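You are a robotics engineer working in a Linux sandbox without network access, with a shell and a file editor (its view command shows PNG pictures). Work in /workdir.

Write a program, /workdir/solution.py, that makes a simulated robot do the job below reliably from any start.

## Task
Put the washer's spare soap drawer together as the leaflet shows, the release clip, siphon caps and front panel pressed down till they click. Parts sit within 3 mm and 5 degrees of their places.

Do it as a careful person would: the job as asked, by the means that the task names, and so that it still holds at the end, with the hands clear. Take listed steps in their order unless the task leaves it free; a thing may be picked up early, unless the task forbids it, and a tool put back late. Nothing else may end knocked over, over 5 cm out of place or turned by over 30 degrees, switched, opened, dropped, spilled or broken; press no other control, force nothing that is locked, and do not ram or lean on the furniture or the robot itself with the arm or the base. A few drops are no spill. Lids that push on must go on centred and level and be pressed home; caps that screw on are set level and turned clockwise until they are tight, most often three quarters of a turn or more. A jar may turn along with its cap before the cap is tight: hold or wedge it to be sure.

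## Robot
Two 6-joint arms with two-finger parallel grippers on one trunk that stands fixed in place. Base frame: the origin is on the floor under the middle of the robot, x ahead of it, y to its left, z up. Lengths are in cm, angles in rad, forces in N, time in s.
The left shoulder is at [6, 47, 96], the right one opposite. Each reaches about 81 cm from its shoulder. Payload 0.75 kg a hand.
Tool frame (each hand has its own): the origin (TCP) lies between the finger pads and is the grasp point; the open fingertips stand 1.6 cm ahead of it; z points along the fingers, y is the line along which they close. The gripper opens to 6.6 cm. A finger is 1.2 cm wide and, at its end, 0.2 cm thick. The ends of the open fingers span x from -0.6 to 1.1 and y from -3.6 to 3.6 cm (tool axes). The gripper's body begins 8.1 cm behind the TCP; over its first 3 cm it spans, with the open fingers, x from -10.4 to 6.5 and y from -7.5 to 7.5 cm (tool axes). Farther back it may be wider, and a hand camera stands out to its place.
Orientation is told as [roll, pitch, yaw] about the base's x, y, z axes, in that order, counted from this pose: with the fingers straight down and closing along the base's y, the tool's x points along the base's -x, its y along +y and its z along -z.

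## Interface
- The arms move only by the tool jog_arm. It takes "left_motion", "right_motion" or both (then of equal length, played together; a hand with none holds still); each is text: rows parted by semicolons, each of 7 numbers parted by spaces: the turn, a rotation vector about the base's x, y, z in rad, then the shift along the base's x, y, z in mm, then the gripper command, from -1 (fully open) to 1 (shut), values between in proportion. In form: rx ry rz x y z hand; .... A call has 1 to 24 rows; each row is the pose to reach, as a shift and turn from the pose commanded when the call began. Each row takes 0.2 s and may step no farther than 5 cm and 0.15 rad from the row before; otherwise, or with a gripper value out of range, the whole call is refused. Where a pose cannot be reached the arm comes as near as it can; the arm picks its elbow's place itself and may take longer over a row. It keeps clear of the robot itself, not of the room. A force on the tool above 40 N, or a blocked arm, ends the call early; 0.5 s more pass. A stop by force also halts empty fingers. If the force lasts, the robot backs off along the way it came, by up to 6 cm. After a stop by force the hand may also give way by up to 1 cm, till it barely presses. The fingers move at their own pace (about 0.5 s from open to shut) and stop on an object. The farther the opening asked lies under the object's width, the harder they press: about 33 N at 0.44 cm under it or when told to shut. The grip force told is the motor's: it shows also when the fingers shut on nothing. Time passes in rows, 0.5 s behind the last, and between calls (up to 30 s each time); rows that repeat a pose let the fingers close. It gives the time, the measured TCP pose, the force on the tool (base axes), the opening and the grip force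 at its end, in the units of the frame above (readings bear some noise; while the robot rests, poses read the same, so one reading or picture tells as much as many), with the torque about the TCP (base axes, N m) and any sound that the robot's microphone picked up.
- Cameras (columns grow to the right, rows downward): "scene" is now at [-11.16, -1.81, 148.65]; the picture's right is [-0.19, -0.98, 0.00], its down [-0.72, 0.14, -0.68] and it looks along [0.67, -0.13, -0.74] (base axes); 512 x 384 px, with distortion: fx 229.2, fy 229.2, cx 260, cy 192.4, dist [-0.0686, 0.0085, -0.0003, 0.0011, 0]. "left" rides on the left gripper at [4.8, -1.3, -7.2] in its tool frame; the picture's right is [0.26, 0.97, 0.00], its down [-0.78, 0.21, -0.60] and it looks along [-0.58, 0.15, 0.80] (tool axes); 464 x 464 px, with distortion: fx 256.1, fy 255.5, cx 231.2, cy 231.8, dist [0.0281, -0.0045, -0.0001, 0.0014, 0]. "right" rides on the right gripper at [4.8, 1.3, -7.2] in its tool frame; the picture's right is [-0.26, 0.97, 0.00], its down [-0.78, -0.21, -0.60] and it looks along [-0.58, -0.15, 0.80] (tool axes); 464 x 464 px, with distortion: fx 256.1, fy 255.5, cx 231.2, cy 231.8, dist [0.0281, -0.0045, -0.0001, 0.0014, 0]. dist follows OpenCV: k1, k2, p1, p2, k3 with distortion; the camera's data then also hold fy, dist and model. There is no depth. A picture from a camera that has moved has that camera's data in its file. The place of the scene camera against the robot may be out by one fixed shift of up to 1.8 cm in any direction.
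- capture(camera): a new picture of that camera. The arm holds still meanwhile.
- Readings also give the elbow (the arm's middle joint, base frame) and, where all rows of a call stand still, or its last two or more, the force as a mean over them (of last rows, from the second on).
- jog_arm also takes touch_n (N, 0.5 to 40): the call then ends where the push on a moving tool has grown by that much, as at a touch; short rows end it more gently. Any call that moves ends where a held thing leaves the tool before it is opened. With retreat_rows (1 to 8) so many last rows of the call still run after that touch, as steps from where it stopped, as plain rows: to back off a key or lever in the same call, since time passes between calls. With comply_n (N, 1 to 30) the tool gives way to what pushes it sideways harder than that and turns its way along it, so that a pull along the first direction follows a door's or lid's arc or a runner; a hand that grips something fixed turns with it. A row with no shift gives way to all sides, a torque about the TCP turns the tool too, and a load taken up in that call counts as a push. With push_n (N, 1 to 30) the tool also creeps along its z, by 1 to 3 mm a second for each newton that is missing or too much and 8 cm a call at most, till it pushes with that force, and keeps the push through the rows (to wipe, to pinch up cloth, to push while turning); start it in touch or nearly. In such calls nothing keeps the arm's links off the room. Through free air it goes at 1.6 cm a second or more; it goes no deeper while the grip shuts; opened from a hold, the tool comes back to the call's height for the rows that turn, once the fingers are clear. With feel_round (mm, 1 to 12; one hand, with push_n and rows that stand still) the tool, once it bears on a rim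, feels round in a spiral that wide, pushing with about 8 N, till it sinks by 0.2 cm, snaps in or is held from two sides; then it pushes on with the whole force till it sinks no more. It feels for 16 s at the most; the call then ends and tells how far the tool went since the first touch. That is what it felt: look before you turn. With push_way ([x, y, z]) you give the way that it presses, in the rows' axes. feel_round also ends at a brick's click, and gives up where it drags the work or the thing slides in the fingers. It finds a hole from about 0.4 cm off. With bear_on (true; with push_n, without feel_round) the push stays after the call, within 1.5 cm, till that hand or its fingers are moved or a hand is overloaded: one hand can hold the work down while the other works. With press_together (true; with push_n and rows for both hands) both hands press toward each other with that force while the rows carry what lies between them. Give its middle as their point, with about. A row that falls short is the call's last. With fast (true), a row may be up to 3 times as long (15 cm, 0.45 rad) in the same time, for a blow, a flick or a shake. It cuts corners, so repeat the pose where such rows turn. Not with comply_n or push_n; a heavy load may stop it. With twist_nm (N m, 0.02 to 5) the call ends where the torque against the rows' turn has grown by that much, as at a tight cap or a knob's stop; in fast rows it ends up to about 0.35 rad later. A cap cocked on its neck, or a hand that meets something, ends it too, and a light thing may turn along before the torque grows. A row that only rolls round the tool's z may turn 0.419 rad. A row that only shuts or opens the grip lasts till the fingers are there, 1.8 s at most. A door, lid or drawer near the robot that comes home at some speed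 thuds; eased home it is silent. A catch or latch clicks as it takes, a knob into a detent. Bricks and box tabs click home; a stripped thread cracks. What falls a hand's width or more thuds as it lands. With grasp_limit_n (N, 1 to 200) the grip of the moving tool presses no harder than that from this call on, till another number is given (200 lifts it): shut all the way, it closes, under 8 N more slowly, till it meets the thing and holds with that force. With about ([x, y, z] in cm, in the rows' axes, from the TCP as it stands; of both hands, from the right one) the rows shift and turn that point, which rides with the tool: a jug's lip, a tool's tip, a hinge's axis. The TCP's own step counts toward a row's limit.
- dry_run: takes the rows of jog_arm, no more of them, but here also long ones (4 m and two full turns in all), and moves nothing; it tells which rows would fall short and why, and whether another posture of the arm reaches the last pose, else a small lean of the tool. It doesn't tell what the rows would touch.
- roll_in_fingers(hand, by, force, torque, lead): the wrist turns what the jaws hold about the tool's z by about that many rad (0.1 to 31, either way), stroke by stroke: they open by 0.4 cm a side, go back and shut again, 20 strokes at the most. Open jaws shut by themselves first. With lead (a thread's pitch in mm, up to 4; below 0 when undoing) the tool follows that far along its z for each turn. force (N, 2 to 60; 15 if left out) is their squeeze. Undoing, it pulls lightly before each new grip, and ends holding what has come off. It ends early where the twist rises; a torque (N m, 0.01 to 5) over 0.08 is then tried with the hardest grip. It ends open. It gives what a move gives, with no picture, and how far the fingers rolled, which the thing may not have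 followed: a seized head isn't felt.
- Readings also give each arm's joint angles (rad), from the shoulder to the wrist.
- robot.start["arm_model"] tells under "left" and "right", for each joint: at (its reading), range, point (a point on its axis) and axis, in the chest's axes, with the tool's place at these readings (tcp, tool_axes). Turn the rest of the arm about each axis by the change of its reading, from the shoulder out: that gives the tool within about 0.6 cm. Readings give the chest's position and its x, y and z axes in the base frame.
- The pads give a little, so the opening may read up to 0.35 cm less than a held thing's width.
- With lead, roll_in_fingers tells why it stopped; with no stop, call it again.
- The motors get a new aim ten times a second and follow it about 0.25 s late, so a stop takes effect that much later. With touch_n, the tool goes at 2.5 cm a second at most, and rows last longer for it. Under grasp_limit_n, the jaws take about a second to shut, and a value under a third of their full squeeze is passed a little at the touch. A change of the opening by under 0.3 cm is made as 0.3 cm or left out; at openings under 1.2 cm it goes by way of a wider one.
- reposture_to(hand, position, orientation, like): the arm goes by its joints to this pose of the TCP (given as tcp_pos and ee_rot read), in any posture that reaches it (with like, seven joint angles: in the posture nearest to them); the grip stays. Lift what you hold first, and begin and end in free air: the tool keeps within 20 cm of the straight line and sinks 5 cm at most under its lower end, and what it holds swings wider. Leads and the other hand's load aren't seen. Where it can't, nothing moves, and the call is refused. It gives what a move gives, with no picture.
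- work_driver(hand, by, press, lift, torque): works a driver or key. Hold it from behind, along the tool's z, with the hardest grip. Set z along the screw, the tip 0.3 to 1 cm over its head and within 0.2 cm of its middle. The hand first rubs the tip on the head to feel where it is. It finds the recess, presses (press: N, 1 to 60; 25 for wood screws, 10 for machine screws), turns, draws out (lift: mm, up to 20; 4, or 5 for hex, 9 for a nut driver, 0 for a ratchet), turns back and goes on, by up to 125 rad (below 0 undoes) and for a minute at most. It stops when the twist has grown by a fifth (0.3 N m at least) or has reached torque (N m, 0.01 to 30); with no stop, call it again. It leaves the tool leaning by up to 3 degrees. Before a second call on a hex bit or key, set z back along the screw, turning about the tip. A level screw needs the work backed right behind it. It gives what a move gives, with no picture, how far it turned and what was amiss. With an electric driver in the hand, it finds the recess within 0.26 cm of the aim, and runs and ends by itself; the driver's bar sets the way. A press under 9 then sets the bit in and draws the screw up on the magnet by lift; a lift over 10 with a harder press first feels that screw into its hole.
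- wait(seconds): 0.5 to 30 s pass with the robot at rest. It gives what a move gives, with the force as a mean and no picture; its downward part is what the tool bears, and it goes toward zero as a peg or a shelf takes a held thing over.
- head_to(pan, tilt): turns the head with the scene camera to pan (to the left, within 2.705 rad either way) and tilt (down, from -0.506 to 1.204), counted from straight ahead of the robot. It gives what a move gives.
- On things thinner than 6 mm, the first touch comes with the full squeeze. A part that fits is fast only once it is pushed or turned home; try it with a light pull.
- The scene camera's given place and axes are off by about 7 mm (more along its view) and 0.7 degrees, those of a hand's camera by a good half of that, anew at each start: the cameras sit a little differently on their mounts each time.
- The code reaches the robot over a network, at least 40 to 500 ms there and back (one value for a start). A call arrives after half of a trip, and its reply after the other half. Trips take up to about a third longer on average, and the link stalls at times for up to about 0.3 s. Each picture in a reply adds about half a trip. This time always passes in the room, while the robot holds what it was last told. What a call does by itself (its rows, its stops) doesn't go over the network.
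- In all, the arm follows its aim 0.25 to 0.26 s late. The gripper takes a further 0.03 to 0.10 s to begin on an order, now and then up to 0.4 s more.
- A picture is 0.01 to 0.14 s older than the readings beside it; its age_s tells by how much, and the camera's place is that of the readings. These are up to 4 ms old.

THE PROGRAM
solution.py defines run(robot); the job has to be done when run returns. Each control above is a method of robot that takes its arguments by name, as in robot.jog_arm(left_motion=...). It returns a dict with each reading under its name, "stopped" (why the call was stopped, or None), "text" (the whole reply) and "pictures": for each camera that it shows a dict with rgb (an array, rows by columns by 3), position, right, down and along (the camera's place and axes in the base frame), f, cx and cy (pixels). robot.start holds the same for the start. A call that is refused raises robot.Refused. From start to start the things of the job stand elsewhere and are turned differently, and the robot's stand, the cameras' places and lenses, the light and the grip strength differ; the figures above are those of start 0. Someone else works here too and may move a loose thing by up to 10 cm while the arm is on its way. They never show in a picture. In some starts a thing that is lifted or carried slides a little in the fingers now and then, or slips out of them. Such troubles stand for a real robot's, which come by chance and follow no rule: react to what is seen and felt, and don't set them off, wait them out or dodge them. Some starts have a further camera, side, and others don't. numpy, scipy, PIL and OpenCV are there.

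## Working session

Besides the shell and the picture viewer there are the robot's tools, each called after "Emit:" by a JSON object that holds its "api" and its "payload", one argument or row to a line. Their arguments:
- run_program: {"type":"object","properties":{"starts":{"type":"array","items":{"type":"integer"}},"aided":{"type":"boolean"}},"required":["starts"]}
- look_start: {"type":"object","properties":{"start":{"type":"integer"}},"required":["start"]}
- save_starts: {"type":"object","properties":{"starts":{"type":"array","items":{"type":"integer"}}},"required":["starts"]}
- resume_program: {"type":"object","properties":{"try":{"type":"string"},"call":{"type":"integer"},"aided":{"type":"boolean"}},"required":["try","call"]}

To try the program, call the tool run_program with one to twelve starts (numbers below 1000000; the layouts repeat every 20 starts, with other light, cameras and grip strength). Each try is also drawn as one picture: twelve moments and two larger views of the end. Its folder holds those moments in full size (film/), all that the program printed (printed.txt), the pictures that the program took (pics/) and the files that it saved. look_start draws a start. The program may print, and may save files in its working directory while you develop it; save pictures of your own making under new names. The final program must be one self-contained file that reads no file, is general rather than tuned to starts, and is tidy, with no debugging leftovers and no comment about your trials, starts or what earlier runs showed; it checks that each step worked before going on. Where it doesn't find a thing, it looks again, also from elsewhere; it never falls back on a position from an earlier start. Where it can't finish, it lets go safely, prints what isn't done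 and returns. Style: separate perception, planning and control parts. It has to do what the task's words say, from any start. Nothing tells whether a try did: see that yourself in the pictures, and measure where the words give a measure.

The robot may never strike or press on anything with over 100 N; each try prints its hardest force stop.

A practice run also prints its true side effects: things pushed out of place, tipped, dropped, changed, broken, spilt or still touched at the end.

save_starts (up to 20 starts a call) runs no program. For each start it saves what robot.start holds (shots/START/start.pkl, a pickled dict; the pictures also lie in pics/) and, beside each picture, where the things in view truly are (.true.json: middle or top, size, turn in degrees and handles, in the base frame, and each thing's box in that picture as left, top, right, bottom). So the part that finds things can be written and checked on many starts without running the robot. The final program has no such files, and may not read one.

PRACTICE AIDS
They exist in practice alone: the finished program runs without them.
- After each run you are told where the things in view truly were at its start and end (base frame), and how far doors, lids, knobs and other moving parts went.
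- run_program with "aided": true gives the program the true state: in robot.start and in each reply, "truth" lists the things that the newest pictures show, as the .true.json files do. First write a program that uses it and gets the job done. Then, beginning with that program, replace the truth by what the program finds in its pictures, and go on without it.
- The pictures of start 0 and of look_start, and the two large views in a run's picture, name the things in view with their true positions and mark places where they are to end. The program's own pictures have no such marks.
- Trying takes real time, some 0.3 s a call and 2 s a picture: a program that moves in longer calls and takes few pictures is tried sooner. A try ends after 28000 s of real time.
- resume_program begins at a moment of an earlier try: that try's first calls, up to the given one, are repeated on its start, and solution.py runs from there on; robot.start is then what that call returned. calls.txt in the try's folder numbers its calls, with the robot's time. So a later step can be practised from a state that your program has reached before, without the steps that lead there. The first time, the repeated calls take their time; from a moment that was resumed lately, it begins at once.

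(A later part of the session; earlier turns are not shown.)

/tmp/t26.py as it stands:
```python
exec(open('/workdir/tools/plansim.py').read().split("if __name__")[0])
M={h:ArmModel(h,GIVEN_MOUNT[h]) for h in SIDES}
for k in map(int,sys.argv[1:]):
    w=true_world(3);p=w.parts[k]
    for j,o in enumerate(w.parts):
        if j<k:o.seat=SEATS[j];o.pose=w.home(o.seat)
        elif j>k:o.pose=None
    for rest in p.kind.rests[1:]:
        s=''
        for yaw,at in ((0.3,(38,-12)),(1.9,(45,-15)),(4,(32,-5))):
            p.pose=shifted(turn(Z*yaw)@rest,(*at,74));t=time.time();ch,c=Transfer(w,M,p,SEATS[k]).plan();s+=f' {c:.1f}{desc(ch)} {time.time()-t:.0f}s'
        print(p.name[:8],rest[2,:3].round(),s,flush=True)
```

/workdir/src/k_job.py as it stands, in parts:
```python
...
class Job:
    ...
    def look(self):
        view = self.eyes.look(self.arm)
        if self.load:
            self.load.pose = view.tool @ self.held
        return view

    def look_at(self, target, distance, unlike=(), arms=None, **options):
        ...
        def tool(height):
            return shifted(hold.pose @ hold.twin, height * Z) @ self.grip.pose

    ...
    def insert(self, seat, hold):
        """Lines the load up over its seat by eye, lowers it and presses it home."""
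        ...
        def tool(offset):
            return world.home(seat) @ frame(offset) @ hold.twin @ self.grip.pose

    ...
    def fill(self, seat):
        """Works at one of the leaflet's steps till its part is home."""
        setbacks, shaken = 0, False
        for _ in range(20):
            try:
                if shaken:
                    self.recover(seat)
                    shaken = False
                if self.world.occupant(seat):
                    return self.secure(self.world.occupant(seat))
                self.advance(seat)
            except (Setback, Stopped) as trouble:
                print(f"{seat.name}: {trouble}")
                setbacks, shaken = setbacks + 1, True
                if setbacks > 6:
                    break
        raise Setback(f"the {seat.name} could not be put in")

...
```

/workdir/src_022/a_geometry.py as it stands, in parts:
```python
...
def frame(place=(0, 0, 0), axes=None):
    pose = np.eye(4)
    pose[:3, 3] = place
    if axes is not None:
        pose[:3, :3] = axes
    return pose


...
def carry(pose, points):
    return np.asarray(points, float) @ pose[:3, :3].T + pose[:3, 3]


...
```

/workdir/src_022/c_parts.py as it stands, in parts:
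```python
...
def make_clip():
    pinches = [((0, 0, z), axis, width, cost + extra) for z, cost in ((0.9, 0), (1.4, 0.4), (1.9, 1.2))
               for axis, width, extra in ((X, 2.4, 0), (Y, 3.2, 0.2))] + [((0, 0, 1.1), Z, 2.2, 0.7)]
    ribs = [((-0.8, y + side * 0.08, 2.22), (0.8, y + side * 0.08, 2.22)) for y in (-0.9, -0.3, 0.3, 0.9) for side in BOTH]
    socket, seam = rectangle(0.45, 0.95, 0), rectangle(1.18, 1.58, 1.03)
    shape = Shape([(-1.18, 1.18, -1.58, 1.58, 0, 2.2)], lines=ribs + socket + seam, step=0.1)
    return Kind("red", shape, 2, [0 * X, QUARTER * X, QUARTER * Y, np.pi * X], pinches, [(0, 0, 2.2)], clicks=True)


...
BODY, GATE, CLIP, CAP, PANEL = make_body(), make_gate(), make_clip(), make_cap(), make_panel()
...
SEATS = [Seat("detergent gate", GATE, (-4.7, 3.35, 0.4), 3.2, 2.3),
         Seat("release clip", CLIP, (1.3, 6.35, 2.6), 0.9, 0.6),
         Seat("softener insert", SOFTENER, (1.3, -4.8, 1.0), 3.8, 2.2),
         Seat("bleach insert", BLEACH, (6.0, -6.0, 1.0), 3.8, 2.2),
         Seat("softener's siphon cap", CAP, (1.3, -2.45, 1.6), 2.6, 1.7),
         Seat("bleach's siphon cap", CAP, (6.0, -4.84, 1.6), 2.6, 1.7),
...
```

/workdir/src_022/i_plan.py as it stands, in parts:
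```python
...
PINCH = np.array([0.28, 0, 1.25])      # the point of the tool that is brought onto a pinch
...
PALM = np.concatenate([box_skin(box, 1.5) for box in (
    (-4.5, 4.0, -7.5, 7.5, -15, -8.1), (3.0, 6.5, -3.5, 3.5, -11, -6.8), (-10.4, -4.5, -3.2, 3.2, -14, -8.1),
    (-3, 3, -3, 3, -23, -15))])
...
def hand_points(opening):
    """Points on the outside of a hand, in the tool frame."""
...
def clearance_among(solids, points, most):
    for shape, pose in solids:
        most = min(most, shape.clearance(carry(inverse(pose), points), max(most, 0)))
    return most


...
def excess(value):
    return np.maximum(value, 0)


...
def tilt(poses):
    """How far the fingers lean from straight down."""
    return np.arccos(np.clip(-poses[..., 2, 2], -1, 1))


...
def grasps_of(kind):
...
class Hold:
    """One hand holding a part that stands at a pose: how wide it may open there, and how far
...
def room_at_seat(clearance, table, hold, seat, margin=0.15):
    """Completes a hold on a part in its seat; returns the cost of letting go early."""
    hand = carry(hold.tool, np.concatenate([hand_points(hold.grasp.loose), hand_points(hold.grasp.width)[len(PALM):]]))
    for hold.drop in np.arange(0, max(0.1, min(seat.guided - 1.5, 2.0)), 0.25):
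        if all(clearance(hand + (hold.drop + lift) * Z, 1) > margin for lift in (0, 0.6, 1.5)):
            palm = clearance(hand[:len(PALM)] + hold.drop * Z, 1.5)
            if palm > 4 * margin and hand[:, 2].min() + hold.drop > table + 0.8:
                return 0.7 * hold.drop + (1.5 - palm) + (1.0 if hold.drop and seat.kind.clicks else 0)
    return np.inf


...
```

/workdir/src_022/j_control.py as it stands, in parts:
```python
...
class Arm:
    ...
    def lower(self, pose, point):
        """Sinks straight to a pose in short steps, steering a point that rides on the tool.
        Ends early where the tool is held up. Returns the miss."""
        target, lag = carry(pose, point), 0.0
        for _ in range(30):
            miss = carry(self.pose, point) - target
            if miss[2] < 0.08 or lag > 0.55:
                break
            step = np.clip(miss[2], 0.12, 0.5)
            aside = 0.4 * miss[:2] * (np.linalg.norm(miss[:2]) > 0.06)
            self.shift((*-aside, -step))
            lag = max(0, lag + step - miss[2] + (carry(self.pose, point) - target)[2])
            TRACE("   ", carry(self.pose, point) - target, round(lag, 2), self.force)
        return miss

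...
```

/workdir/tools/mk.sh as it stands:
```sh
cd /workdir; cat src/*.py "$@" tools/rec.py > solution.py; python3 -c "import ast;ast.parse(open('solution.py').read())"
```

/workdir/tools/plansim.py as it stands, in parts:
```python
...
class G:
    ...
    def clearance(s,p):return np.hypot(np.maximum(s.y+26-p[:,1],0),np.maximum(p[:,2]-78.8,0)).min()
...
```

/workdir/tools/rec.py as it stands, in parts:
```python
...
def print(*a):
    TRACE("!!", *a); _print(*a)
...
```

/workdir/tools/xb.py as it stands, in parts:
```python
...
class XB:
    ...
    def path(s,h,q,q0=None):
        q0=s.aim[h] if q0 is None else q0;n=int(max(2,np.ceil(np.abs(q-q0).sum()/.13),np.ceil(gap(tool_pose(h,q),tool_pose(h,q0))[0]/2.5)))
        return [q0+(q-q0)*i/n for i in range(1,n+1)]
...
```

View /workdir/v/a.png

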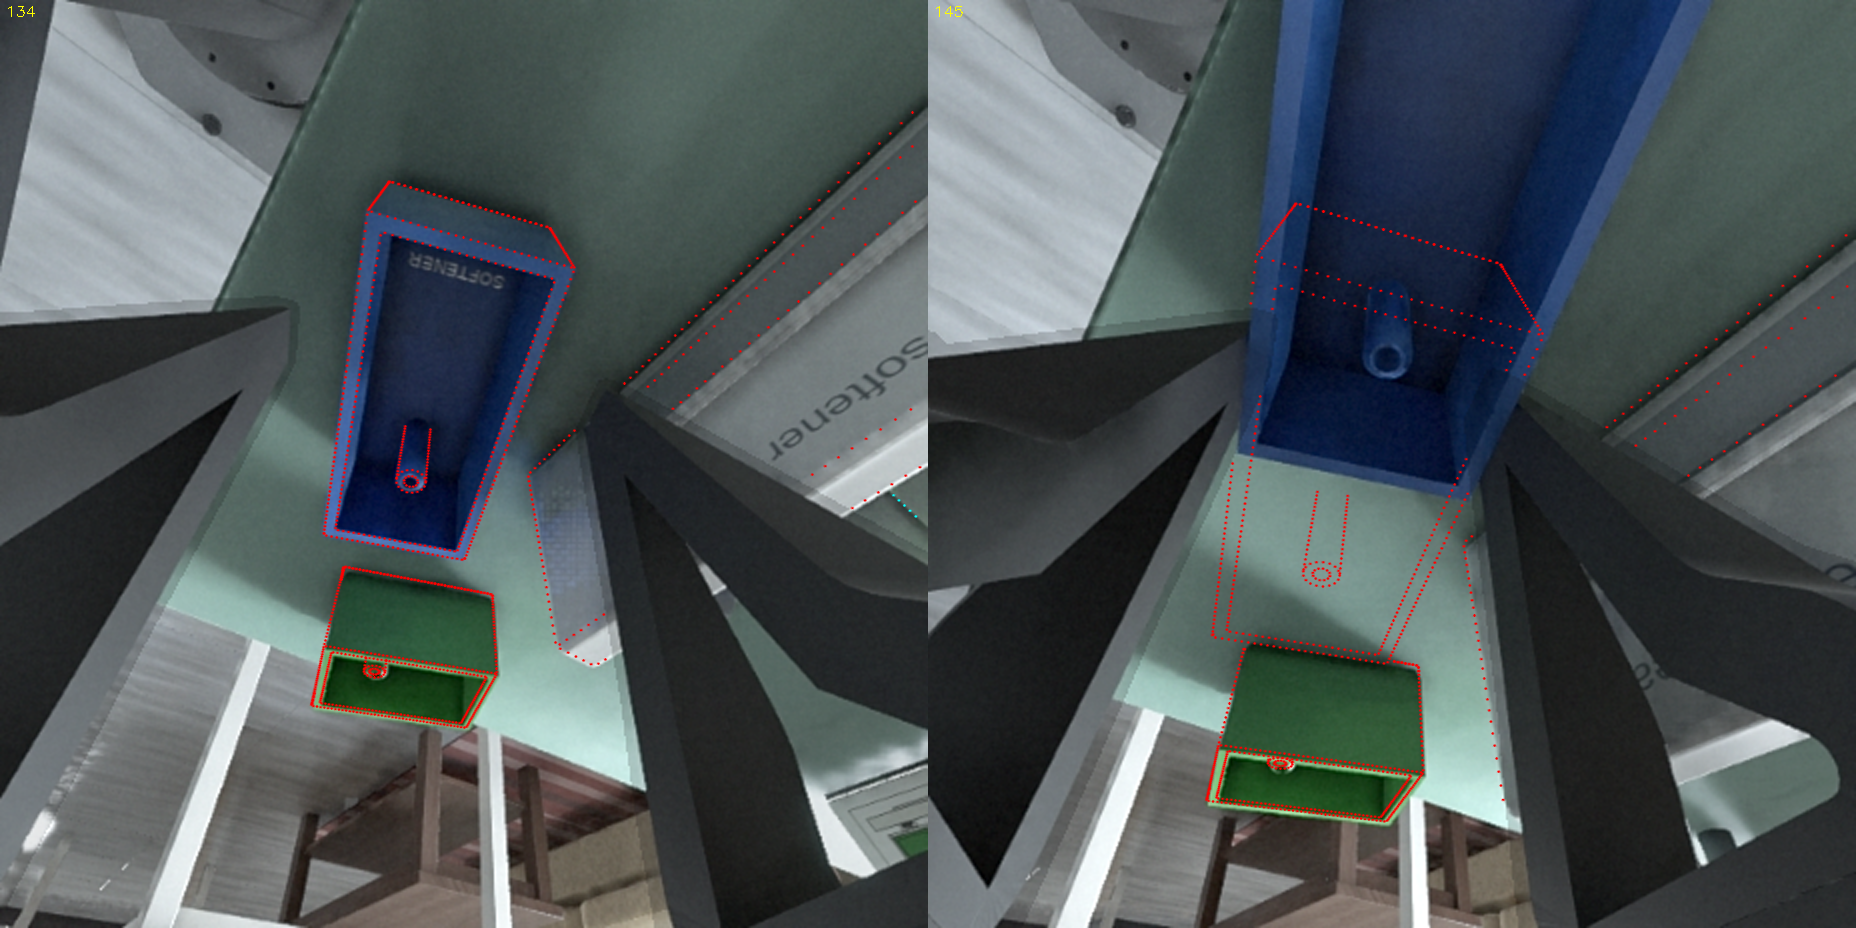

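```bash
cd /workdir && cat > /tmp/t44.py <<'EOF'
import sys,pickle,glob
exec(''.join(open(f).read() for f in sorted(glob.glob('/workdir/src/*.py'))))
np.set_printoptions(precision=2,suppress=True,linewidth=200)
k=int(sys.argv[1]);seat=SEATS[k]
solids = [(BODY.shape, frame())] + [(e.kind.shape, e.pose) for e in SEATS[:k]]
rows={}
for twin in seat.kind.twins[:2]:
  for g in grasps_of(seat.kind):
    h=Hold(None,g,seat.pose,twin)
    if tilt(h.tool)<1.15 and abs(h.tool[2,1])<0.15:
        hand=carry(h.tool,np.concatenate([hand_points(g.loose),hand_points(g.width)[len(PALM):]]))
        c=min(clearance_among(solids,hand+l*Z,1) for l in (0,.6,1.5))
        p=carry(g.pose,PINCH)
        lean=h.tool[:3,2]; ax=np.argmax(np.abs(h.tool[:3,1]))
        ang=round(np.degrees(np.arctan2(lean[1-ax],-lean[2])));cam=int(np.sign(h.tool[1-ax,0]))
        rows.setdefault((g.width,round(p[2],1),cam),{})[ang]=c
for key in sorted(rows):print(key,' '.join(f'{a}:{c:.2f}' for a,c in sorted(rows[key].items())))
EOF
python3 /tmp/t44.py 1; python3 /tmp/t44.py 0
```

```text
(2.4, np.float64(0.9), -1) -60:-0.12 -50:-0.12 -40:-0.06 -30:-0.04 -20:0.08 -10:0.08 0:0.18 10:0.09 20:0.08 30:0.04 40:-0.05 50:-0.12 60:-0.12
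(2.4, np.float64(0.9), 1) -60:-0.12 -50:-0.12 -40:-0.05 -30:0.04 -20:0.08 -10:0.09 0:0.18 10:0.08 20:0.08 30:-0.04 40:-0.06 50:-0.12 60:-0.20
(2.4, np.float64(1.4), -1) -60:-0.05 -50:0.08 -40:0.14 -30:0.20 -20:0.26 -10:0.29 0:0.33 10:0.30 20:0.28 30:0.21 40:0.18 50:0.08 60:-0.09
(2.4, np.float64(1.4), 1) -60:0.07 -50:0.11 -40:0.18 -30:0.21 -20:0.28 -10:0.30 0:0.33 10:0.29 20:0.26 30:0.20 40:0.09 50:-0.06 60:-0.16
(2.4, np.float64(1.9), -1) -60:0.38 -50:0.42 -40:0.45 -30:0.46 -20:0.48 -10:0.52 0:0.57 10:0.52 20:0.48 30:0.45 40:0.44 50:0.42 60:0.10
(2.4, np.float64(1.9), 1) -60:0.42 -50:0.44 -40:0.44 -30:0.45 -20:0.48 -10:0.52 0:0.57 10:0.52 20:0.48 30:0.46 40:0.45 50:0.09 60:-0.09
(3.2, np.float64(0.9), -1) -60:0.04 -50:0.06 -40:0.20 -30:0.22 -20:0.26 -10:0.32 0:0.40 10:0.32 20:0.26 30:0.21 40:0.19 50:-0.22 60:-0.30
(3.2, np.float64(0.9), 1) -60:0.12 -50:0.19 -40:0.19 -30:0.21 -20:0.26 -10:0.32 0:0.40 10:0.32 20:0.26 30:0.22 40:-0.15 50:-0.30 60:-0.22
(3.2, np.float64(1.4), -1) -60:0.18 -50:0.55 -40:0.70 -30:0.70 -20:0.70 -10:0.70 0:0.71 10:0.70 20:0.70 30:0.70 40:0.57 50:-0.06 60:-0.30
(3.2, np.float64(1.4), 1) -60:0.50 -50:0.69 -40:0.69 -30:0.70 -20:0.70 -10:0.70 0:0.71 10:0.70 20:0.70 30:0.64 40:0.03 50:-0.22 60:-0.22
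(3.2, np.float64(1.9), -1) -60:0.67 -50:0.80 -40:0.80 -30:0.81 -20:0.84 -10:0.87 0:0.92 10:0.87 20:0.84 30:0.81 40:0.80 50:0.31 60:-0.30
(3.2, np.float64(1.9), 1) -60:0.81 -50:0.80 -40:0.80 -30:0.81 -20:0.84 -10:0.87 0:0.92 10:0.87 20:0.84 30:0.81 40:0.46 50:-0.09 60:-0.22
(0.3, np.float64(0.9), -1) -60:-0.83 -50:-0.12 -40:-0.14 -30:-0.05 -20:0.26 -10:0.32 0:0.40 10:0.32 20:0.26 30:0.21 40:-0.12 50:-0.07 60:-0.10
(0.3, np.float64(0.9), 1) -60:-0.37 -50:-0.07 -40:-0.12 -30:0.21 -20:0.26 -10:0.32 0:0.40 10:0.32 20:0.26 30:-0.05 40:-0.04 50:-0.12 60:-0.12
(0.3, np.float64(2.0), -1) -60:-0.13 -50:-0.17 -40:0.25 -30:0.41 -20:0.45 -10:0.48 0:0.28 10:0.28 20:0.46 30:0.42 40:0.40 50:0.40 60:0.02
(0.3, np.float64(2.0), 1) -60:-0.08 -50:-0.04 -40:0.40 -30:0.42 -20:0.46 -10:0.28 0:0.28 10:0.48 20:0.45 30:0.41 40:0.39 50:0.14 60:-0.13
(1.4, np.float64(4.3), -1) -60:0.04 -50:0.08 -40:1.00 -30:1.00 -20:1.00 -10:1.00 0:1.00 10:1.00 20:1.00 30:1.00 40:1.00 50:1.00 60:1.00
(1.4, np.float64(4.3), 1) -60:1.00 -50:1.00 -40:1.00 -30:1.00 -20:1.00 -10:1.00 0:1.00 10:1.00 20:1.00 30:1.00 40:1.00 50:1.00 60:1.00
(1.4, np.float64(4.8), -1) -60:0.20 -50:0.63 -40:1.00 -30:1.00 -20:1.00 -10:1.00 0:1.00 10:1.00 20:1.00 30:1.00 40:1.00 50:1.00 60:1.00
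(1.4, np.float64(4.8), 1) -60:1.00 -50:1.00 -40:1.00 -30:1.00 -20:1.00 -10:1.00 0:1.00 10:1.00 20:1.00 30:1.00 40:1.00 50:1.00 60:1.00
(3.2, np.float64(4.8), -1) -60:1.00 -50:1.00 -40:1.00 -30:1.00 -20:1.00 -10:1.00 0:1.00 10:1.00 20:1.00 30:1.00 40:1.00 50:1.00 60:0.31
(3.2, np.float64(4.8), 1) -60:1.00 -50:1.00 -40:1.00 -30:1.00 -20:1.00 -10:1.00 0:1.00 10:1.00 20:1.00 30:1.00 40:1.00 50:0.11 60:-0.06
```

```bash
cd /workdir && cat > /tmp/e4.py <<'EOF'
import sys
sys.path.insert(0,'/workdir/tools'); from ed import sub
sub('i','''    """Completes a hold on a part in its seat; returns the cost of letting go early."""
''','''    """Completes a hold on a part in its seat; returns the cost of letting go early, or of a tight fit."""
''')
sub('i','''    for hold.drop in np.arange(0, max(0.1, min(seat.guided - 1.5, 2.0)), 0.25):
        if all(clearance(hand + (hold.drop + lift) * Z, 1) > margin for lift in (0, 0.6, 1.5)):
            palm = clearance(hand[:len(PALM)] + hold.drop * Z, 1.5)
            if palm > 4 * margin and hand[:, 2].min() + hold.drop > table + 0.8:
                return 0.7 * hold.drop + (1.5 - palm) + (1.0 if hold.drop and seat.kind.clicks else 0)
''','''    drops = np.arange(0, min(seat.entered - 0.3, 2.0), 0.25)
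    for hold.drop in drops:
        free = clearance(hand + hold.drop * Z, 1)
        if free > margin and all(clearance(hand + (hold.drop + lift) * Z, 1) > margin for lift in (0.6, 1.5)):
            palm = clearance(hand[:len(PALM)] + hold.drop * Z, 1.5)
            if palm > 4 * margin and hand[:, 2].min() + hold.drop > table + 0.8:
                tight = excess(0.4 - free - 0.3 * (drops[-1] - hold.drop))
                return 0.7 * hold.drop + (1.5 - palm) + 3 * tight + (1.0 if hold.drop and seat.kind.clicks else 0)
''')
sub('c','((0.9, 0), (1.4, 0.4), (1.9, 1.2))','((1.15, 0), (1.45, 0.3), (1.9, 1.1))')
sub('c','''+ [((0, 0, 1.1), Z, 2.2, 0.7)]
''','''+ [((0, 0, 1.1), Z, 2.2, 0.7)]
    pinches += [((0, 0, 0.8), X, 2.4, 2.0), ((0, 0, 0.8), Y, 3.2, 2.0)]
''')
sub('k','''        if self.load:
            part.pose = arm.pose @ self.held
            holds, _''','''        if self.load:
            part.pose = arm.pose @ self.held
            self.shunned.append((arm.side, self.taken.grasp))
            holds, _''')
sub('k','''        for _ in range(20):
            try:''','''        for _ in range(30):
            try:''')
sub('k','setbacks > 6','setbacks > 10')
EOF
python3 /tmp/e4.py; sh tools/mk.sh;  export OMP_NUM_THREADS=1 && (python3 tools/plansim.py 0 1 2 3 4 5 6 7 8 9 > /tmp/p1.txt 2>&1 & python3 tools/plansim.py 10 11 12 13 14 15 16 17 18 19 > /tmp/p2.txt 2>&1; wait; cat /tmp/p1.txt /tmp/p2.txt | sed 's/soft.*//' ; grep -c FAIL /tmp/p1.txt /tmp/p2.txt); python3 /tmp/t26.py 1
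```

```text
0   dete 0.1[l10 l10 w1.4 d0.0]; rele 7.6[r20 r20 l30 l30 w2.4 d0.0]; 
1   SLIDE draw [0.  4.5] -12 [l10 w0.3 d0.0] dete 0.0[l0 l0 w1.4 d0.0]; rele 3.1[r20 r20 l20 l20 w3.2 d0.0]; 
2   dete 1.5[l20 l20 w3.2 d0.0]; rele 4.0[r10 r10 l30 l30 w3.2 d0.0]; 
3   dete 0.1[l10 l10 w1.4 d0.0]; rele 4.7[r20 r20 l30 l30 w2.4 d0.0]; 
4   dete 1.1[l30 l30 w1.4 d0.0]; rele 0.7[r20 r20 w3.2 d0.0]; SLIDE draw [-3.  0.] 24 [l20 w0.3 d0.0] 
5   dete 0.4[l10 l10 w1.4 d0.0]; rele 5.9[r20 r20 l40 l40 w2.4 d0.0]; 
6   dete 0.0[l0 l0 w1.4 d0.0]; rele 4.0[r20 r20 l20 l20 w2.4 d0.0]; 
7   dete 0.6[l20 l20 w1.4 d0.0]; rele 13.9[r30 r30 l0 l0 l50 l50 w2.4 d0.0]; 
8   aside fron[r5 r5 w1.9 d0.0] SLIDE draw [-12.    4.5] 0 [l20 w0.3 d0.0] dete 0.6[l0 l0 w1.4 d0.0]; rele 7.2[r10 r10 l20 l20 w2.4 d0.0]; 
9   dete 3.4[l30 l30 w3.2 d0.0]; rele 1.6[r30 r30 w3.2 d0.0]; 
10   aside siph[r0 r0 w1.8 d0.0] SLIDE draw [-1.5 -3. ] 12 [r20 w0.3 d0.0] dete 1.2[l30 l30 w1.4 d0.0]; rele 5.8[r20 r20 r40 r40 w2.4 d0.0]; 
11   dete 5.1[l0 l0 r40 r40 w1.4 d0.0]; rele 4.0[r10 r10 r20 r20 w3.2 d0.0]; 
12   dete 0.0[l0 l0 w1.4 d0.0]; rele 5.9[r30 r30 l30 l30 w3.2 d0.0]; 
13   dete 0.5[l20 l20 w1.4 d0.0]; rele 12.0[r10 r10 l0 l0 l50 l50 w2.4 d0.0]; 
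14   dete 1.6[l20 l20 w3.2 d0.0]; rele 4.2[r10 r10 r30 r30 w3.2 d0.0]; 
15   dete 0.0[l0 l0 w1.4 d0.0]; ROOM SLIDE draw [0. 6.] 0 [l0 w0.3 d0.0] rele 2.2[l40 l40 w3.2 d0.0]; 
16   dete 0.1[l10 l10 w1.4 d0.0]; rele 5.7[r10 r10 l20 l20 w2.4 d0.0]; 
17   SLIDE draw [-3.  0.] -12 [r10 w0.3 d0.0] dete 3.8[l10 l10 r30 r30 w1.4 d0.0]; rele 1.5[r30 r30 w3.2 d0.0]; 
18   SLIDE draw [-3.  -1.5] -24 [l20 w0.3 d0.0] dete 4.5[l40 l40 w3.2 d0.0]; rele 1.5[r30 r30 w3.2 d0.0]; 
19   dete 0.0[l0 l0 w1.4 d0.0]; rele 4.8[r20 r20 l30 l30 w2.4 d0.0]; 
/tmp/p1.txt:0
/tmp/p2.txt:0
release  [0. 1. 0.]  5.3[r40 r50 l30 l30 w2.4 d0.0] 1s 6.1[r0 r0 l50 l40 w2.4 d0.0] 1s 6.0[r0 r0 l50 l40 w2.4 d0.0] 2s
release  [-1.  0.  0.]  6.3[r0 r0 l50 l40 w3.2 d0.0] 1s 6.4[r0 r0 l50 l40 w3.2 d0.0] 1s 6.5[l10 l10 l50 l40 w3.2 d0.0] 1s
release  [ 0.  0. -1.]  7.2[r40 r50 l50 l40 w2.4 d0.0] 2s 7.8[r40 r50 l50 l40 w3.2 d0.0] 2s 7.5[r50 r40 l50 l40 w2.4 d0.0] 2s
```

```bash
cd /workdir && cat src/a_geometry.py src/b_shape.py src/d_view.py
```

```text
import contextlib
import copy
import functools
import itertools

import cv2
import numpy as np
from scipy import ndimage
from scipy.spatial import ConvexHull
from scipy.spatial.transform import Rotation


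# ======================================================================================
# Rigid motions: 4 x 4 matrices, lengths in cm
# ======================================================================================

X, Y, Z = np.eye(3)
inverse = np.linalg.inv


def frame(place=(0, 0, 0), axes=None):
    pose = np.eye(4)
    pose[:3, 3] = place
    if axes is not None:
        pose[:3, :3] = axes
    return pose


def turn(vector, place=(0, 0, 0)):
    """The pose turned by a rotation vector and standing at a place."""
    return frame(place, cv2.Rodrigues(np.asarray(vector, float))[0])


def carry(pose, points):
    return np.asarray(points, float) @ pose[:3, :3].T + pose[:3, 3]


def turn_of(pose):
    return Rotation.from_matrix(pose[:3, :3]).as_rotvec()


def gap(a, b):
    """Distance and angle between two poses."""
    return np.linalg.norm(a[:3, 3] - b[:3, 3]), np.linalg.norm(turn_of(inverse(a) @ b))


def between(a, b, share):
    """The pose that share of the straight way from a to b."""
    return frame(a[:3, 3] + share * (b - a)[:3, 3], turn(share * turn_of(b @ inverse(a)))[:3, :3] @ a[:3, :3])


def box_skin(span, spacing):
    """Points on the faces of the box (x0, x1, y0, y1, z0, z1)."""
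    ends = np.reshape(span, (3, 2))
    ticks = [np.linspace(low, high, int(np.ceil((high - low) / spacing)) + 1) for low, high in ends]
    points = np.array(list(itertools.product(*ticks)))
    return points[np.isclose(points[:, :, None], ends).any(axis=(1, 2))]


def shifted(pose, by):
    return frame(by) @ pose


def heading(vector):
    return np.arctan2(vector[1], vector[0])


def wrap(angle):
    return (angle + np.pi) % (2 * np.pi) - np.pi


def unit(vectors):
    return vectors / np.maximum(np.linalg.norm(vectors, axis=-1, keepdims=True), 1e-12)


# ======================================================================================
# Shapes: unions of boxes and upright cylinders, with the edges that a camera can see
# ======================================================================================

class Shape:
    """boxes: (x0, x1, y0, y1, z0, z1); rods: (x, y, radius, z0, z1);
    rings: circles drawn on a face, (x, y, radius, z); lines: further edges, (from, to)."""

    def __init__(self, boxes=(), rods=(), rings=(), lines=(), step=0.25, pale_tops=False):
        spans = np.sort(np.array(boxes, float).reshape(-1, 3, 2), axis=2)
        self.low, self.high = spans[:, :, 0], spans[:, :, 1]
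        self.rods = np.array(rods, float).reshape(-1, 5)
        self.step = step
        rims = [(x, y, r, z) for x, y, r, z0, z1 in self.rods for z in (z0, z1)]
        found = [edge for box in zip(self.low, self.high) for edge in self._box_edges(*box, pale_tops)]
        found += [self._circle(*circle) for circle in rims + list(rings)]
        found += [self._line(*np.array(line, float)) for line in lines]
        self.points, self.tangents, self.pale = (np.concatenate(column) for column in zip(*found))
        self.span = np.c_[self.points.min(axis=0), self.points.max(axis=0)]
        self.middle = self.span.mean(axis=1)

    def _line(self, start, end, pale=(0, 0, 0)):
        count = max(1, int(np.linalg.norm(end - start) / self.step))
        points = start + np.outer((np.arange(count) + 0.5) / count, end - start)
        return points, np.tile(unit(end - start), (count, 1)), np.tile(pale, (count, 1))

    def _circle(self, x, y, radius, z):
        angles = np.linspace(0, 2 * np.pi, max(12, int(2 * np.pi * radius / self.step)), endpoint=False)
        out = np.c_[np.cos(angles), np.sin(angles), 0 * angles]
        return (x, y, z) + radius * out, np.cross(Z, out), 0 * out

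    def _box_edges(self, low, high, pale_tops):
        """The stretches of a box's edges that are outer edges of the whole shape."""
        for along, side_a, side_b in itertools.product(range(3), (-1, 1), (-1, 1)):
            a, b = [axis for axis in range(3) if axis != along]
            out_a, out_b = side_a * np.eye(3)[a], side_b * np.eye(3)[b]
            start = np.where(out_a + out_b > 0, high, low)
            end = np.where(np.arange(3) == along, high, start)
            edge = self._line(start, end, -out_a if pale_tops and out_b[2] > 0 else (0, 0, 0))
            probes = (out_a + out_b, out_a - out_b, out_b - out_a)
            free = np.all([self.distance(edge[0] + 0.02 * probe) > 0 for probe in probes], axis=0)
            yield tuple(column[free] for column in edge)

    def thinned(self, step):
        """The same shape with its edge points about that far apart."""
        other, stride = copy.copy(self), round(step / self.step)
        other.points, other.tangents, other.pale = self.points[::stride], self.tangents[::stride], self.pale[::stride]
        other.step = step
        return other

    def distance(self, points):
        """Distance of points from the solid; below zero inside."""
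        beyond = np.maximum(self.low - points[:, None], points[:, None] - self.high)
        each = [np.linalg.norm(np.maximum(beyond, 0), axis=2) + np.minimum(beyond.max(axis=2), 0)]
        for x, y, radius, z0, z1 in self.rods:
            beyond = np.c_[np.hypot(points[:, 0] - x, points[:, 1] - y) - radius,
                           np.maximum(z0 - points[:, 2], points[:, 2] - z1)]
            each.append(np.linalg.norm(np.maximum(beyond, 0), axis=1) + np.minimum(beyond.max(axis=1), 0))
        return np.column_stack(each).min(axis=1)

    def clearance(self, points, most):
        """The least distance of the points from the solid, told up to most."""
        near = np.all((points > self.span[:, 0] - most) & (points < self.span[:, 1] + most), axis=1)
        return min(most, self.distance(points[near]).min()) if near.any() else most

    def hides(self, points, eye, slack=0.02):
        """Whether the solid, shrunk by slack, lies between the eye and each point."""
        rays = points - eye
        rays[np.abs(rays) < 1e-9] = 1e-9
        ends = [(side - eye) / rays[:, None] for side in (self.low + slack, self.high - slack)]
        enter, leave = np.minimum(*ends).max(axis=2), np.maximum(*ends).min(axis=2)
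        hidden = ((enter < leave) & (enter < 1) & (leave > 0)).any(axis=1)
        for x, y, radius, z0, z1 in self.rods:
            off = eye[:2] - (x, y)
            a, b = (rays[:, :2] ** 2).sum(axis=1), rays[:, :2] @ off
            root = np.sqrt(np.maximum(b * b - a * (off @ off - (radius - slack) ** 2), 0))
            ends = [(z - eye[2]) / rays[:, 2] for z in (z0 + slack, z1 - slack)]
            enter = np.maximum((-b - root) / a, np.minimum(*ends))
            leave = np.minimum((-b + root) / a, np.maximum(*ends))
            hidden |= (enter < leave) & (enter < 1) & (leave > 0)
        return hidden

    def edges(self, eye):
        """Edge points with tangents and the way to their pale side, rods' outlines included."""
        found = [(self.points, self.tangents, self.pale)]
        for x, y, radius, z0, z1 in self.rods:
            off = eye[:2] - (x, y)
            spread = np.arccos(min(1, radius / (np.linalg.norm(off) + 1e-9)))
            for angle in heading(off) + np.array([-spread, spread]):
                foot = np.array([x + radius * np.cos(angle), y + radius * np.sin(angle), z0])
                found.append(self._line(foot, foot + (z1 - z0) * Z))
        return [np.concatenate(column) for column in zip(*found)]


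def footprint_distance(shape, pose, points):
    """How far points (x, y) lie from the patch of table that a shape covers."""
    corners = carry(pose, list(itertools.product(*shape.span)))[:, :2]
    centre, size, angle = cv2.minAreaRect(corners.astype(np.float32))
    beyond = np.abs((points - centre) @ turn(Z * np.radians(angle))[:2, :2]) - np.array(size) / 2
    return np.linalg.norm(np.maximum(beyond, 0), axis=-1)
# ======================================================================================
# Perception: pictures, and fitting shapes to their edges
# ======================================================================================

class View:
    """One picture. `pose` is the best knowledge of the camera's place in the base frame."""

    def __init__(self, picture):
        self.rgb = picture["rgb"].astype(np.float32)
        self.height, self.width = self.rgb.shape[:2]
        self.focal = np.array([picture["f"], picture.get("fy", picture["f"])])
        self.centre = np.array([picture["cx"], picture["cy"]])
        self.lens = np.array(picture.get("dist", np.zeros(5)), float)
        axes = np.array([picture["right"], picture["down"], picture["along"]]).T
        self.pose = frame(picture["position"], Rotation.from_matrix(axes).as_matrix())
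        self.blocked = np.zeros((self.height, self.width), bool)
        smooth = cv2.GaussianBlur(self.rgb, (0, 0), 0.6)
        level = cv2.GaussianBlur(self.rgb.mean(axis=2), (0, 0), 8)[..., None]
        self.slopes = [cv2.Scharr(smooth, -1, *order) / 32 / (0.35 * np.sqrt(level + 10))
                       for order in ((1, 0), (0, 1))]

    def pixels(self, points):
        """Pixels of points that are given in the camera's frame."""
        flat = np.clip(points[:, :2] / np.maximum(points[:, 2:], 0.1), -1.8, 1.8)
        k1, k2, p1, p2, k3 = self.lens
        x, y = flat.T
        r2 = x * x + y * y
        skew = np.c_[2 * p1 * x * y + p2 * (r2 + 2 * x * x), p1 * (r2 + 2 * y * y) + 2 * p2 * x * y]
        return (flat * (1 + r2 * (k1 + r2 * (k2 + r2 * k3)))[:, None] + skew) * self.focal + self.centre

    def rays(self, pixels):
        """Directions, in the camera's frame, in which pixels look."""
        matrix = np.array([[self.focal[0], 0, self.centre[0]], [0, self.focal[1], self.centre[1]], [0, 0, 1]])
        flat = cv2.undistortPoints(np.array(pixels, float).reshape(-1, 1, 2), matrix, self.lens)[:, 0]
        return np.c_[flat, np.ones(len(flat))]

    def shows(self, pixels, margin=3):
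        inside = np.all((pixels > margin) & (pixels < np.array([self.width, self.height]) - 1 - margin), axis=1)
        cells = np.round(pixels * inside[:, None]).astype(int)
        return inside & ~self.blocked[cells[:, 1], cells[:, 0]]

    def sample(self, image, pixels, mode=cv2.INTER_LINEAR):
        return cv2.remap(image, pixels.astype(np.float32), None, mode, borderMode=cv2.BORDER_REPLICATE)

    def edge_peaks(self, pixels, normals, signs, reach, keep=4):
        """The strongest edges across each pixel, as offsets and as weights from 0 to 1.
        Where a sign is given, only edges that get paler that way count."""
        steps = np.arange(-reach - 1, reach + 2)
        along = np.c_[-normals[:, 1], normals[:, 0]]
        grid = pixels[:, None] + steps[:, None] * normals[:, None]
        gx, gy = (sum(self.sample(slope, grid + side * along[:, None], cv2.INTER_CUBIC) for side in (-1.3, 0, 1.3)) / 3
                  for slope in self.slopes)
        across = gx * normals[:, :1, None] + gy * normals[:, 1:, None]
        askew = np.linalg.norm(gx * along[:, :1, None] + gy * along[:, 1:, None], axis=2)
        signed = across @ (1.0, 0.35, 0.35) * signs[:, None]
        strength = np.where(signs[:, None] == 0, np.linalg.norm(across, axis=2), signed)
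        before, here, after = strength[:, :-2], strength[:, 1:-1], strength[:, 2:]
        offsets = steps[1:-1] + 0.5 * (before - after) / np.minimum(before + after - 2 * here, -1e-6)
        clean = np.where((here > before) & (here >= after), np.maximum(here - askew[:, 1:-1], 0), 0)
        best = np.argsort(-clean, axis=1)[:, :keep]
        clean = np.take_along_axis(clean, best, 1)
        return np.where(clean > 0, np.take_along_axis(offsets, best, 1), 0), clean ** 2 / (clean ** 2 + 1.5 ** 2)


def seen_edges(view, shape, pose, others=()):
    """The edge points of a shape that a view shows: their places in the base frame, their
    pixels, normals in the picture, signs, and each pixel's move along its normal per cm."""
    to_camera = inverse(view.pose) @ pose
    eye = inverse(to_camera)[:3, 3]
    points, tangents, pale = shape.edges(eye)
    near = carry(to_camera, points)
    pixels = view.pixels(near)
    keep = np.flatnonzero((near[:, 2] > 1) & view.shows(pixels))
    keep = keep[~shape.hides(points[keep], eye)]
    for other, other_pose in others:
        to_other = inverse(other_pose) @ pose
        keep = keep[~other.hides(carry(to_other, points[keep]), carry(to_other, eye), slack=-0.08)]
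    near, pixels = near[keep], pixels[keep]
    moves = np.stack([view.pixels(near + 0.01 * axis) - pixels for axis in np.eye(3)], axis=2) / 0.01
    along = np.einsum("nij,nj->ni", moves, tangents[keep] @ to_camera[:3, :3].T)
    normals = unit(np.c_[-along[:, 1], along[:, 0]])
    rates = np.einsum("ni,nij->nj", normals, moves) @ view.pose[:3, :3].T
    signs = np.sign(np.einsum("nj,nj->n", rates, pale[keep] @ pose[:3, :3].T))
    return carry(pose, points[keep]), pixels, normals, signs, rates


class Fit:
    """A fitted pose, how many of its edge points are in sight, and how many lie on an edge.
    worth: how much of the picture's edges each point stands for."""

    def __init__(self, pose, on_edge=np.zeros(0), rates=np.zeros((0, 3)), worth=np.zeros(0)):
        self.pose, self.shown, self.count = pose, len(on_edge), on_edge.sum()
        self.share = self.count / max(self.shown, 1)
        self.on_edge, self.rates, self.worth = on_edge, rates, worth

    def support(self, way=None):
        """How much of the picture's edges bears the fit out; given a way, of those that would tell a shift along it."""
        telling = 1 if way is None else 0.05 + (unit(self.rates) @ way) ** 2
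        return (self.worth * telling) @ (self.on_edge - 0.2)

    def weakest_share(self):
        """The share among the points that would tell a shift, along the level way where it is least."""
        ways = np.radians(range(0, 180, 15))
        telling = (unit(self.rates[:, :2]) @ (np.cos(ways), np.sin(ways))) ** 4
        return np.min((self.on_edge @ telling + 3) / (telling.sum(axis=0) + 6))


def fit_shape(views, shape, start, leeway, about=None, others=(), reaches=(8, 4, 2, 2), riders=()):
    """Moves a shape from its start pose onto the edges in the views. leeway: how far it is
    expected to turn about and shift along the axes of the frame `about` (its own, if none);
    others: shapes that may hide it; riders: shapes that move with it, posed in its frame."""
    about = start if about is None else about
    prior = np.diag(1 / np.square(leeway))
    change, result = np.zeros(6), Fit(start)
    for reach in reaches:
        rows, offsets, weights, worth = [], [], [], []
        group = [(shape, result.pose)] + [(rider, result.pose @ offset) for rider, offset in riders]
        for view, member in itertools.product(views, group):
            hiding = [fellow for fellow in group if fellow is not member] + list(others)
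            points, pixels, normals, signs, rates = seen_edges(view, *member, hiding)
            if len(points):
                local = rates @ about[:3, :3]
                rows.append(np.c_[np.cross(carry(inverse(about), points) - change[3:], local), local])
                for pile, new in zip((offsets, weights), view.edge_peaks(pixels, normals, signs, reach)):
                    pile.append(new)
                _, cell, crowd = np.unique(np.round(pixels / 4) @ (1, 1000), return_inverse=True, return_counts=True)
                worth.append(1 / crowd[cell])
        if sum(map(len, rows)) < 8:
            return Fit(start)
        rows, offsets, weights = map(np.concatenate, (rows, offsets, weights))
        step = np.zeros(6)
        for width in np.geomspace(0.6 * reach, max(0.6, 0.2 * reach), 8):
            match = weights * np.exp(-0.5 * ((offsets - (rows @ step)[:, None]) / width) ** 2)
            match /= (match.sum(axis=1, keepdims=True) + 0.25) * (2 * width) ** 2
            step = np.linalg.solve(rows.T * match.sum(axis=1) @ rows + prior,
                                   rows.T @ (match * offsets).sum(axis=1) - prior @ change)
        change = np.r_[turn_of(turn(step[:3]) @ turn(change[:3])), change[3:] + step[3:]]
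        on_edge = (weights * np.exp(-0.5 * ((offsets - (rows @ step)[:, None]) / 0.8) ** 2)).max(axis=1)
        result = Fit(about @ turn(change[:3], change[3:]) @ inverse(about) @ start, on_edge, rows[:, 3:], np.concatenate(worth))
    return result
```

```bash
cd /workdir && cat src/g_find.py
```

```text
# ======================================================================================
# Perception: searching for the body
# ======================================================================================

AREA = np.array([(16.0, 72.0), (-46.0, 56.0)])      # the part of the table that is searched


def area_grid(cell, height):
    x, y = np.meshgrid(*(np.arange(low, high, cell) + cell / 2 for low, high in AREA), indexing="ij")
    return np.dstack([x, y, np.full_like(x, height)])


def from_above(view, image, grid, mode=cv2.INTER_LINEAR):
    """An image of the view laid out on a grid of points, and which of them the view shows."""
    near = carry(inverse(view.pose), grid.reshape(-1, 3))
    pixels = view.pixels(near)
    shown = view.shows(pixels) & (near[:, 2] > 1)
    return view.sample(image, pixels.reshape(*grid.shape[:2], 2), mode), shown.reshape(grid.shape[:2])


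def edge_directions(view, height, cell):
    """The edges in a level plane, as vectors at twice the angle of their normals."""
    fine = area_grid(cell / 4, height)
    picture, shown = from_above(view, np.log(cv2.GaussianBlur(view.rgb.mean(axis=2), (0, 0), 0.7) + 12), fine)
    slope = (cv2.Scharr(picture, -1, 0, 1) + 1j * cv2.Scharr(picture, -1, 1, 0)) / 32
    field = slope ** 2 / (np.abs(slope) ** 2 + 0.04 ** 2) * shown
    field = cv2.GaussianBlur(np.dstack([field.real, field.imag]).astype(np.float32), (0, 0), 2.5)
    return field[2::4, 2::4]


def peaks(scores, apart, count):
    """Indices of the highest scores that lie more than `apart` cells from each other."""
    scores, found = scores.copy(), []
    for _ in range(count):
        found.append(np.unravel_index(np.argmax(scores), scores.shape))
        scores[tuple(slice(max(0, at - apart), at + apart + 1) for at in found[-1])] = -np.inf
    return found


def body_guesses(view, table, count=5):
    """Poses at which the tops of the body's walls would lie on edges of the picture."""
    cell, half, yaws = 0.4, 36, np.radians(range(0, 360, 4))
    points, tangents = BODY.shape.points, BODY.shape.tangents
    scores = 0
    for height in (3.58, 4.8):
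        field = edge_directions(view, table + height, cell)
        tops = np.abs(points[:, 2] - height) < 0.03
        layers = []
        for yaw in yaws:
            cells = np.round(carry(turn(Z * yaw), points[tops])[:, :2] / cell).astype(int) + half
            angles = 2 * (heading(tangents[tops].T) + yaw + QUARTER)
            pattern = np.zeros((2 * half + 1, 2 * half + 1, 2), np.float32)
            np.add.at(pattern, tuple(cells.T), np.c_[np.cos(angles), np.sin(angles)])
            layers.append(sum(cv2.filter2D(field[..., k], -1, pattern[..., k], borderType=cv2.BORDER_CONSTANT) for k in (0, 1)))
        scores = scores + np.array(layers)
    grid = area_grid(cell, table)
    return [turn(Z * yaws[yaw], grid[row, column]) for yaw, row, column in peaks(scores, 3, count)]


def fit_body(view, guesses, riders, others):
    """The best fit of the body, free in all six ways, from any of the guesses."""
    def fit_from(pose, reaches):
        return fit_shape([view], BODY.shape, pose, [0.06] * 3 + [1.5] * 3, None, others, reaches, riders)

    best = max((fit_from(guess, (12, 8, 4, 2)) for guess in guesses), key=lambda fit: fit.count * fit.share)
    return fit_from(best.pose, (4, 2, 2))


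# ======================================================================================
# Perception: searching for the parts, by colour first and then by edges
# ======================================================================================

COLOURS = ("table", "pale", "orange", "red", "blue", "green", "yellow")
HUES = unit(np.array([(0.5, -0.55), (0.85, 0), (-0.4, 0.55), (-0.6, -0.6), (0.15, -0.9)]))
PALE = np.array([-0.04, 0.02])
VOXEL, LAYERS, BORDER = 0.4, 22, 30
SURE = 0.45


def chroma(view):
    """Each pixel's red and blue against its green, whatever the brightness."""
    logs = np.log(cv2.GaussianBlur(view.rgb, (0, 0), 1) + 6)
    return logs[..., ::2] - logs[..., 1:2]


def outline_mask(view, shape, pose, grow=0):
    near = carry(inverse(view.pose) @ pose, shape.points[::2])
    mask = np.zeros((view.height, view.width), np.uint8)
    if (near[:, 2] > 1).any():
        cv2.fillConvexPoly(mask, cv2.convexHull(np.round(view.pixels(near[near[:, 2] > 1])).astype(np.int32)), 1)
    return cv2.dilate(mask, np.ones((2 * grow + 1,) * 2, np.uint8)) > 0


def measure_palette(views, body):
    """How one camera shows the white of the body, and the bare table round it."""
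    white, table = [], []
    surround = Shape([(-16, 16, -16, 16, -0.1, 0)], step=2)
    for view in views:
        on_body, colours = outline_mask(view, BODY.shape, body), chroma(view)
        white.append(colours[on_body & ~view.blocked])
        table.append(colours[outline_mask(view, surround, body) & ~on_body & ~view.blocked])
    return [np.median(np.concatenate(pile), axis=0) for pile in (white, table)]


def classify(view, palette):
    """The number in COLOURS of each pixel; past the last where glare leaves no colour."""
    white, table = palette
    colours = chroma(view) - white
    level = cv2.GaussianBlur(view.rgb.mean(axis=2), (0, 0), 1)
    towards = table - white - PALE
    unfaded = colours / np.interp(level, (130, 235), (1, 0.3))[..., None]
    bare = (unfaded - PALE) @ towards > towards @ towards / 2
    labels = np.where(np.linalg.norm(colours, axis=2) > 0.38, 2 + np.argmax(colours @ HUES.T, axis=2), ~bare)
    return np.where((level > 238) & ~bare, len(COLOURS), labels).astype(np.uint8)


def colour_volume(views, table, known):
    """For each colour and each voxel above the table, the share of the views in which it has
    that colour. What the known things account for is left out."""
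    floor = area_grid(VOXEL, table)
    grid = np.concatenate([floor + layer * VOXEL * Z for layer in range(LAYERS)])
    votes = np.zeros((len(COLOURS) + 1, *grid.shape[:2]), np.float32)
    for view in views:
        labels = view.labels.copy()
        for thing in known:
            own = (view.labels == COLOURS.index(thing.kind.colour)) | (view.labels < 2)
            labels[outline_mask(view, thing.kind.shape, thing.pose, 1) & own] = len(COLOURS)
        labels, shown = from_above(view, labels, grid, cv2.INTER_NEAREST)
        votes += (labels == np.arange(len(votes))[:, None, None]) & shown
    return (votes[:-1] / (votes[:-1].sum(axis=0) + 0.4)).reshape(len(COLOURS), LAYERS, *floor.shape[:2])


class Ground:
    """The table's top, the foot of the leaflet behind the kit, and the clutter: coloured things
    other than the known ones, which are taken to be no taller than the body."""

    def __init__(self, volume, table, known):
        self.grid, self.tallest = area_grid(VOXEL, table), table + BODY.shape.span[2, 1]
        covered = np.min([footprint_distance(thing.kind.shape, thing.pose, self.grid[..., :2]) for thing in known], axis=0) < 1.2
        bare = ndimage.binary_opening(volume[0, 0] > 0.3, np.ones((4, 4))) | covered
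        farthest = np.max(np.where(bare, self.grid[..., 0], 0), axis=0)
        self.leaflet = np.percentile(farthest[np.abs(self.grid[0, :, 1] - known[0].middle[1]) < 15], 20)
        top = np.zeros(bare.shape, np.uint8)
        cv2.fillConvexPoly(top, cv2.convexHull(cv2.findNonZero(bare.astype(np.uint8))), 1)
        self.top = (top > 0) & (self.grid[..., 0] < self.leaflet)
        patches, _ = ndimage.label(ndimage.binary_opening(self.top & ~bare, np.ones((4, 4))))
        vivid = ndimage.binary_opening(volume[2:, 0].sum(axis=0) > 0.5, np.ones((3, 3)))
        self._set_clutter(ndimage.binary_dilation(np.isin(patches, patches[vivid & (patches > 0)])))
        self.to_edge = VOXEL * ndimage.distance_transform_edt(np.pad(self.top, 1))[1:-1, 1:-1]

    def _set_clutter(self, clutter):
        self.clutter = clutter
        self.to_clutter = VOXEL * ndimage.distance_transform_edt(np.pad(~clutter, 1))[1:-1, 1:-1]

    def explain(self, shape, pose):
        """Strikes out the clutter that turns out to be a part of the kit."""
        under = footprint_distance(shape, pose, self.grid[..., :2]) < 1.2
        patches, _ = ndimage.label(self.clutter)
        small = [patch for patch in np.unique(patches[under]) if np.mean(under[patches == patch]) > 0.3]
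        self._set_clutter(self.clutter & ~under & ~np.isin(patches, small))

    def _cells(self, points):
        cells = np.round((points[..., :2] - self.grid[0, 0, :2]) / VOXEL).astype(int)
        return tuple(np.moveaxis(np.clip(cells, 0, np.array(self.top.shape) - 1), -1, 0))

    def clearance(self, points):
        return np.hypot(self.to_clutter[self._cells(points)], np.maximum(points[:, 2] - self.tallest, 0)).min()

    def room(self, points):
        cells = self._cells(points)
        return np.minimum(self.to_clutter[cells], self.to_edge[cells])


def colour_guesses(kind, volume, ground, count):
    """Resting poses at which the part is filled with its colour and has others round it."""
    shape, (rows, columns) = kind.shape, ground.top.shape
    own = volume[COLOURS.index(kind.colour)]
    own, others = (np.pad(part, ((0, 0), (BORDER, BORDER), (BORDER, BORDER))) for part in (own, volume.sum(axis=0) - own))
    inside = np.clip(shape.points, shape.span[:, 0] + 0.25, shape.span[:, 1] - 0.25)
    around = box_skin(shape.span + (-0.8, 0.8), 1.0)

    def mean_at(shares, points):
        cells = np.round(points[points[:, 2] > 0] / VOXEL).astype(int) + (BORDER, BORDER, 0)
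        cells = cells[np.linspace(0, len(cells) - 1, 70).astype(int)]
        return sum(shares[min(z, LAYERS - 1), x:x + rows, y:y + columns] for x, y, z in cells) / len(cells)

    found = []
    for rest in kind.rests:
        yaws = np.radians(range(0, 360, 5 if np.ptp(shape.span) > 15 else 12))
        poses = [turn(Z * yaw) @ rest for yaw in (yaws[:1] if kind.stands_round(rest) else yaws)]
        scores = np.array([mean_at(own, carry(pose, inside)) * mean_at(others, carry(pose, around)) for pose in poses])
        scores *= ground.top & ~(ground.clutter & (kind.colour == "pale"))
        found += [(scores[at], shifted(poses[at[0]], ground.grid[at[1:]])) for at in peaks(scores, 4, count)]
    return sorted(found, key=lambda guess: -guess[0])[:count]


def evidence(fit):
    """Edge points that were found, less a fine for those that were not; upright is likelier."""
    return fit.count * (1 - 0.25 / max(fit.share, 0.01) + 0.15 * fit.pose[2, 2])


def fit_on_table(views, kind, pose, others, reaches=(6, 3, 2)):
    about = frame(carry(pose, kind.shape.middle))
    return fit_shape(views, kind.shape, pose, [0.003, 0.003, 0.15, 0.5, 0.5, 0.03], about, others, reaches)


def colour_match(view, kind, pose, others):
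    """From 0 to 1: how well a part's outline is filled with its colour, and has others round it."""
    free = ~np.any([view.blocked] + [outline_mask(view, *other, 2) for other in others], axis=0)
    inside, wider = (outline_mask(view, kind.shape, pose, grow) for grow in (0, 7))
    own = view.labels == COLOURS.index(kind.colour)
    filled, spilt = ((own[zone & free].sum() + 20 * guess) / ((zone & free).sum() + 20)
                     for zone, guess in ((inside, 0.5), (wider & ~inside, 0)))
    return filled * (1 - spilt)


def merit(views, kind, fit, others):
    """How sure a fit is, by edges and by colour; above SURE it is believed."""
    return fit.share + 0.3 * np.mean([colour_match(view, kind, fit.pose, others) for view in views])


def best_views(views, kind, pose, others, count):
    """The views that show most of a part."""
    def shown(view):
        points = seen_edges(view, kind.shape, pose, others)[0]
        return len(points) / np.linalg.norm(view.pose[:3, 3] - pose[:3, 3])
    return sorted(views, key=shown)[-count:]


def fit_look_alikes(views, kind, pose, others, margin=0.0):
    """The best fit among the poses in which the part takes up about the same room. Another
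    than the given one has to be better by the margin."""
    first = fit_on_table(views, kind, pose, others)
    fits = [fit_on_table(views, kind, alike, others, (3, 2)) for alike in kind.look_alikes(first.pose)]
    return max([first] + fits, key=lambda fit: evidence(fit) + margin * first.count * (fit is first))


def find_part(kind, views, volume, ground, others):
    """The best fit of a part anywhere on the table, or None."""
    guesses = colour_guesses(kind, volume, ground, 14)
    tries = [(score, fit_on_table(best_views(views, kind, pose, others, 4), kind, pose, others))
             for score, pose in guesses if score > max(0.15, 0.5 * guesses[0][0])]
    if not tries:
        return None
    pose = max(tries, key=lambda entry: entry[0] + 2 * entry[1].share)[1].pose
    views = best_views(views, kind, pose, others, 6)
    fit = fit_look_alikes(views, kind, pose, others)
    TRACE("  found", kind.colour, round(fit.share, 2), round(merit(views[-3:], kind, fit, others), 2), carry(fit.pose, kind.shape.middle))
    return fit if merit(views[-3:], kind, fit, others) > SURE + 0.03 else None
```

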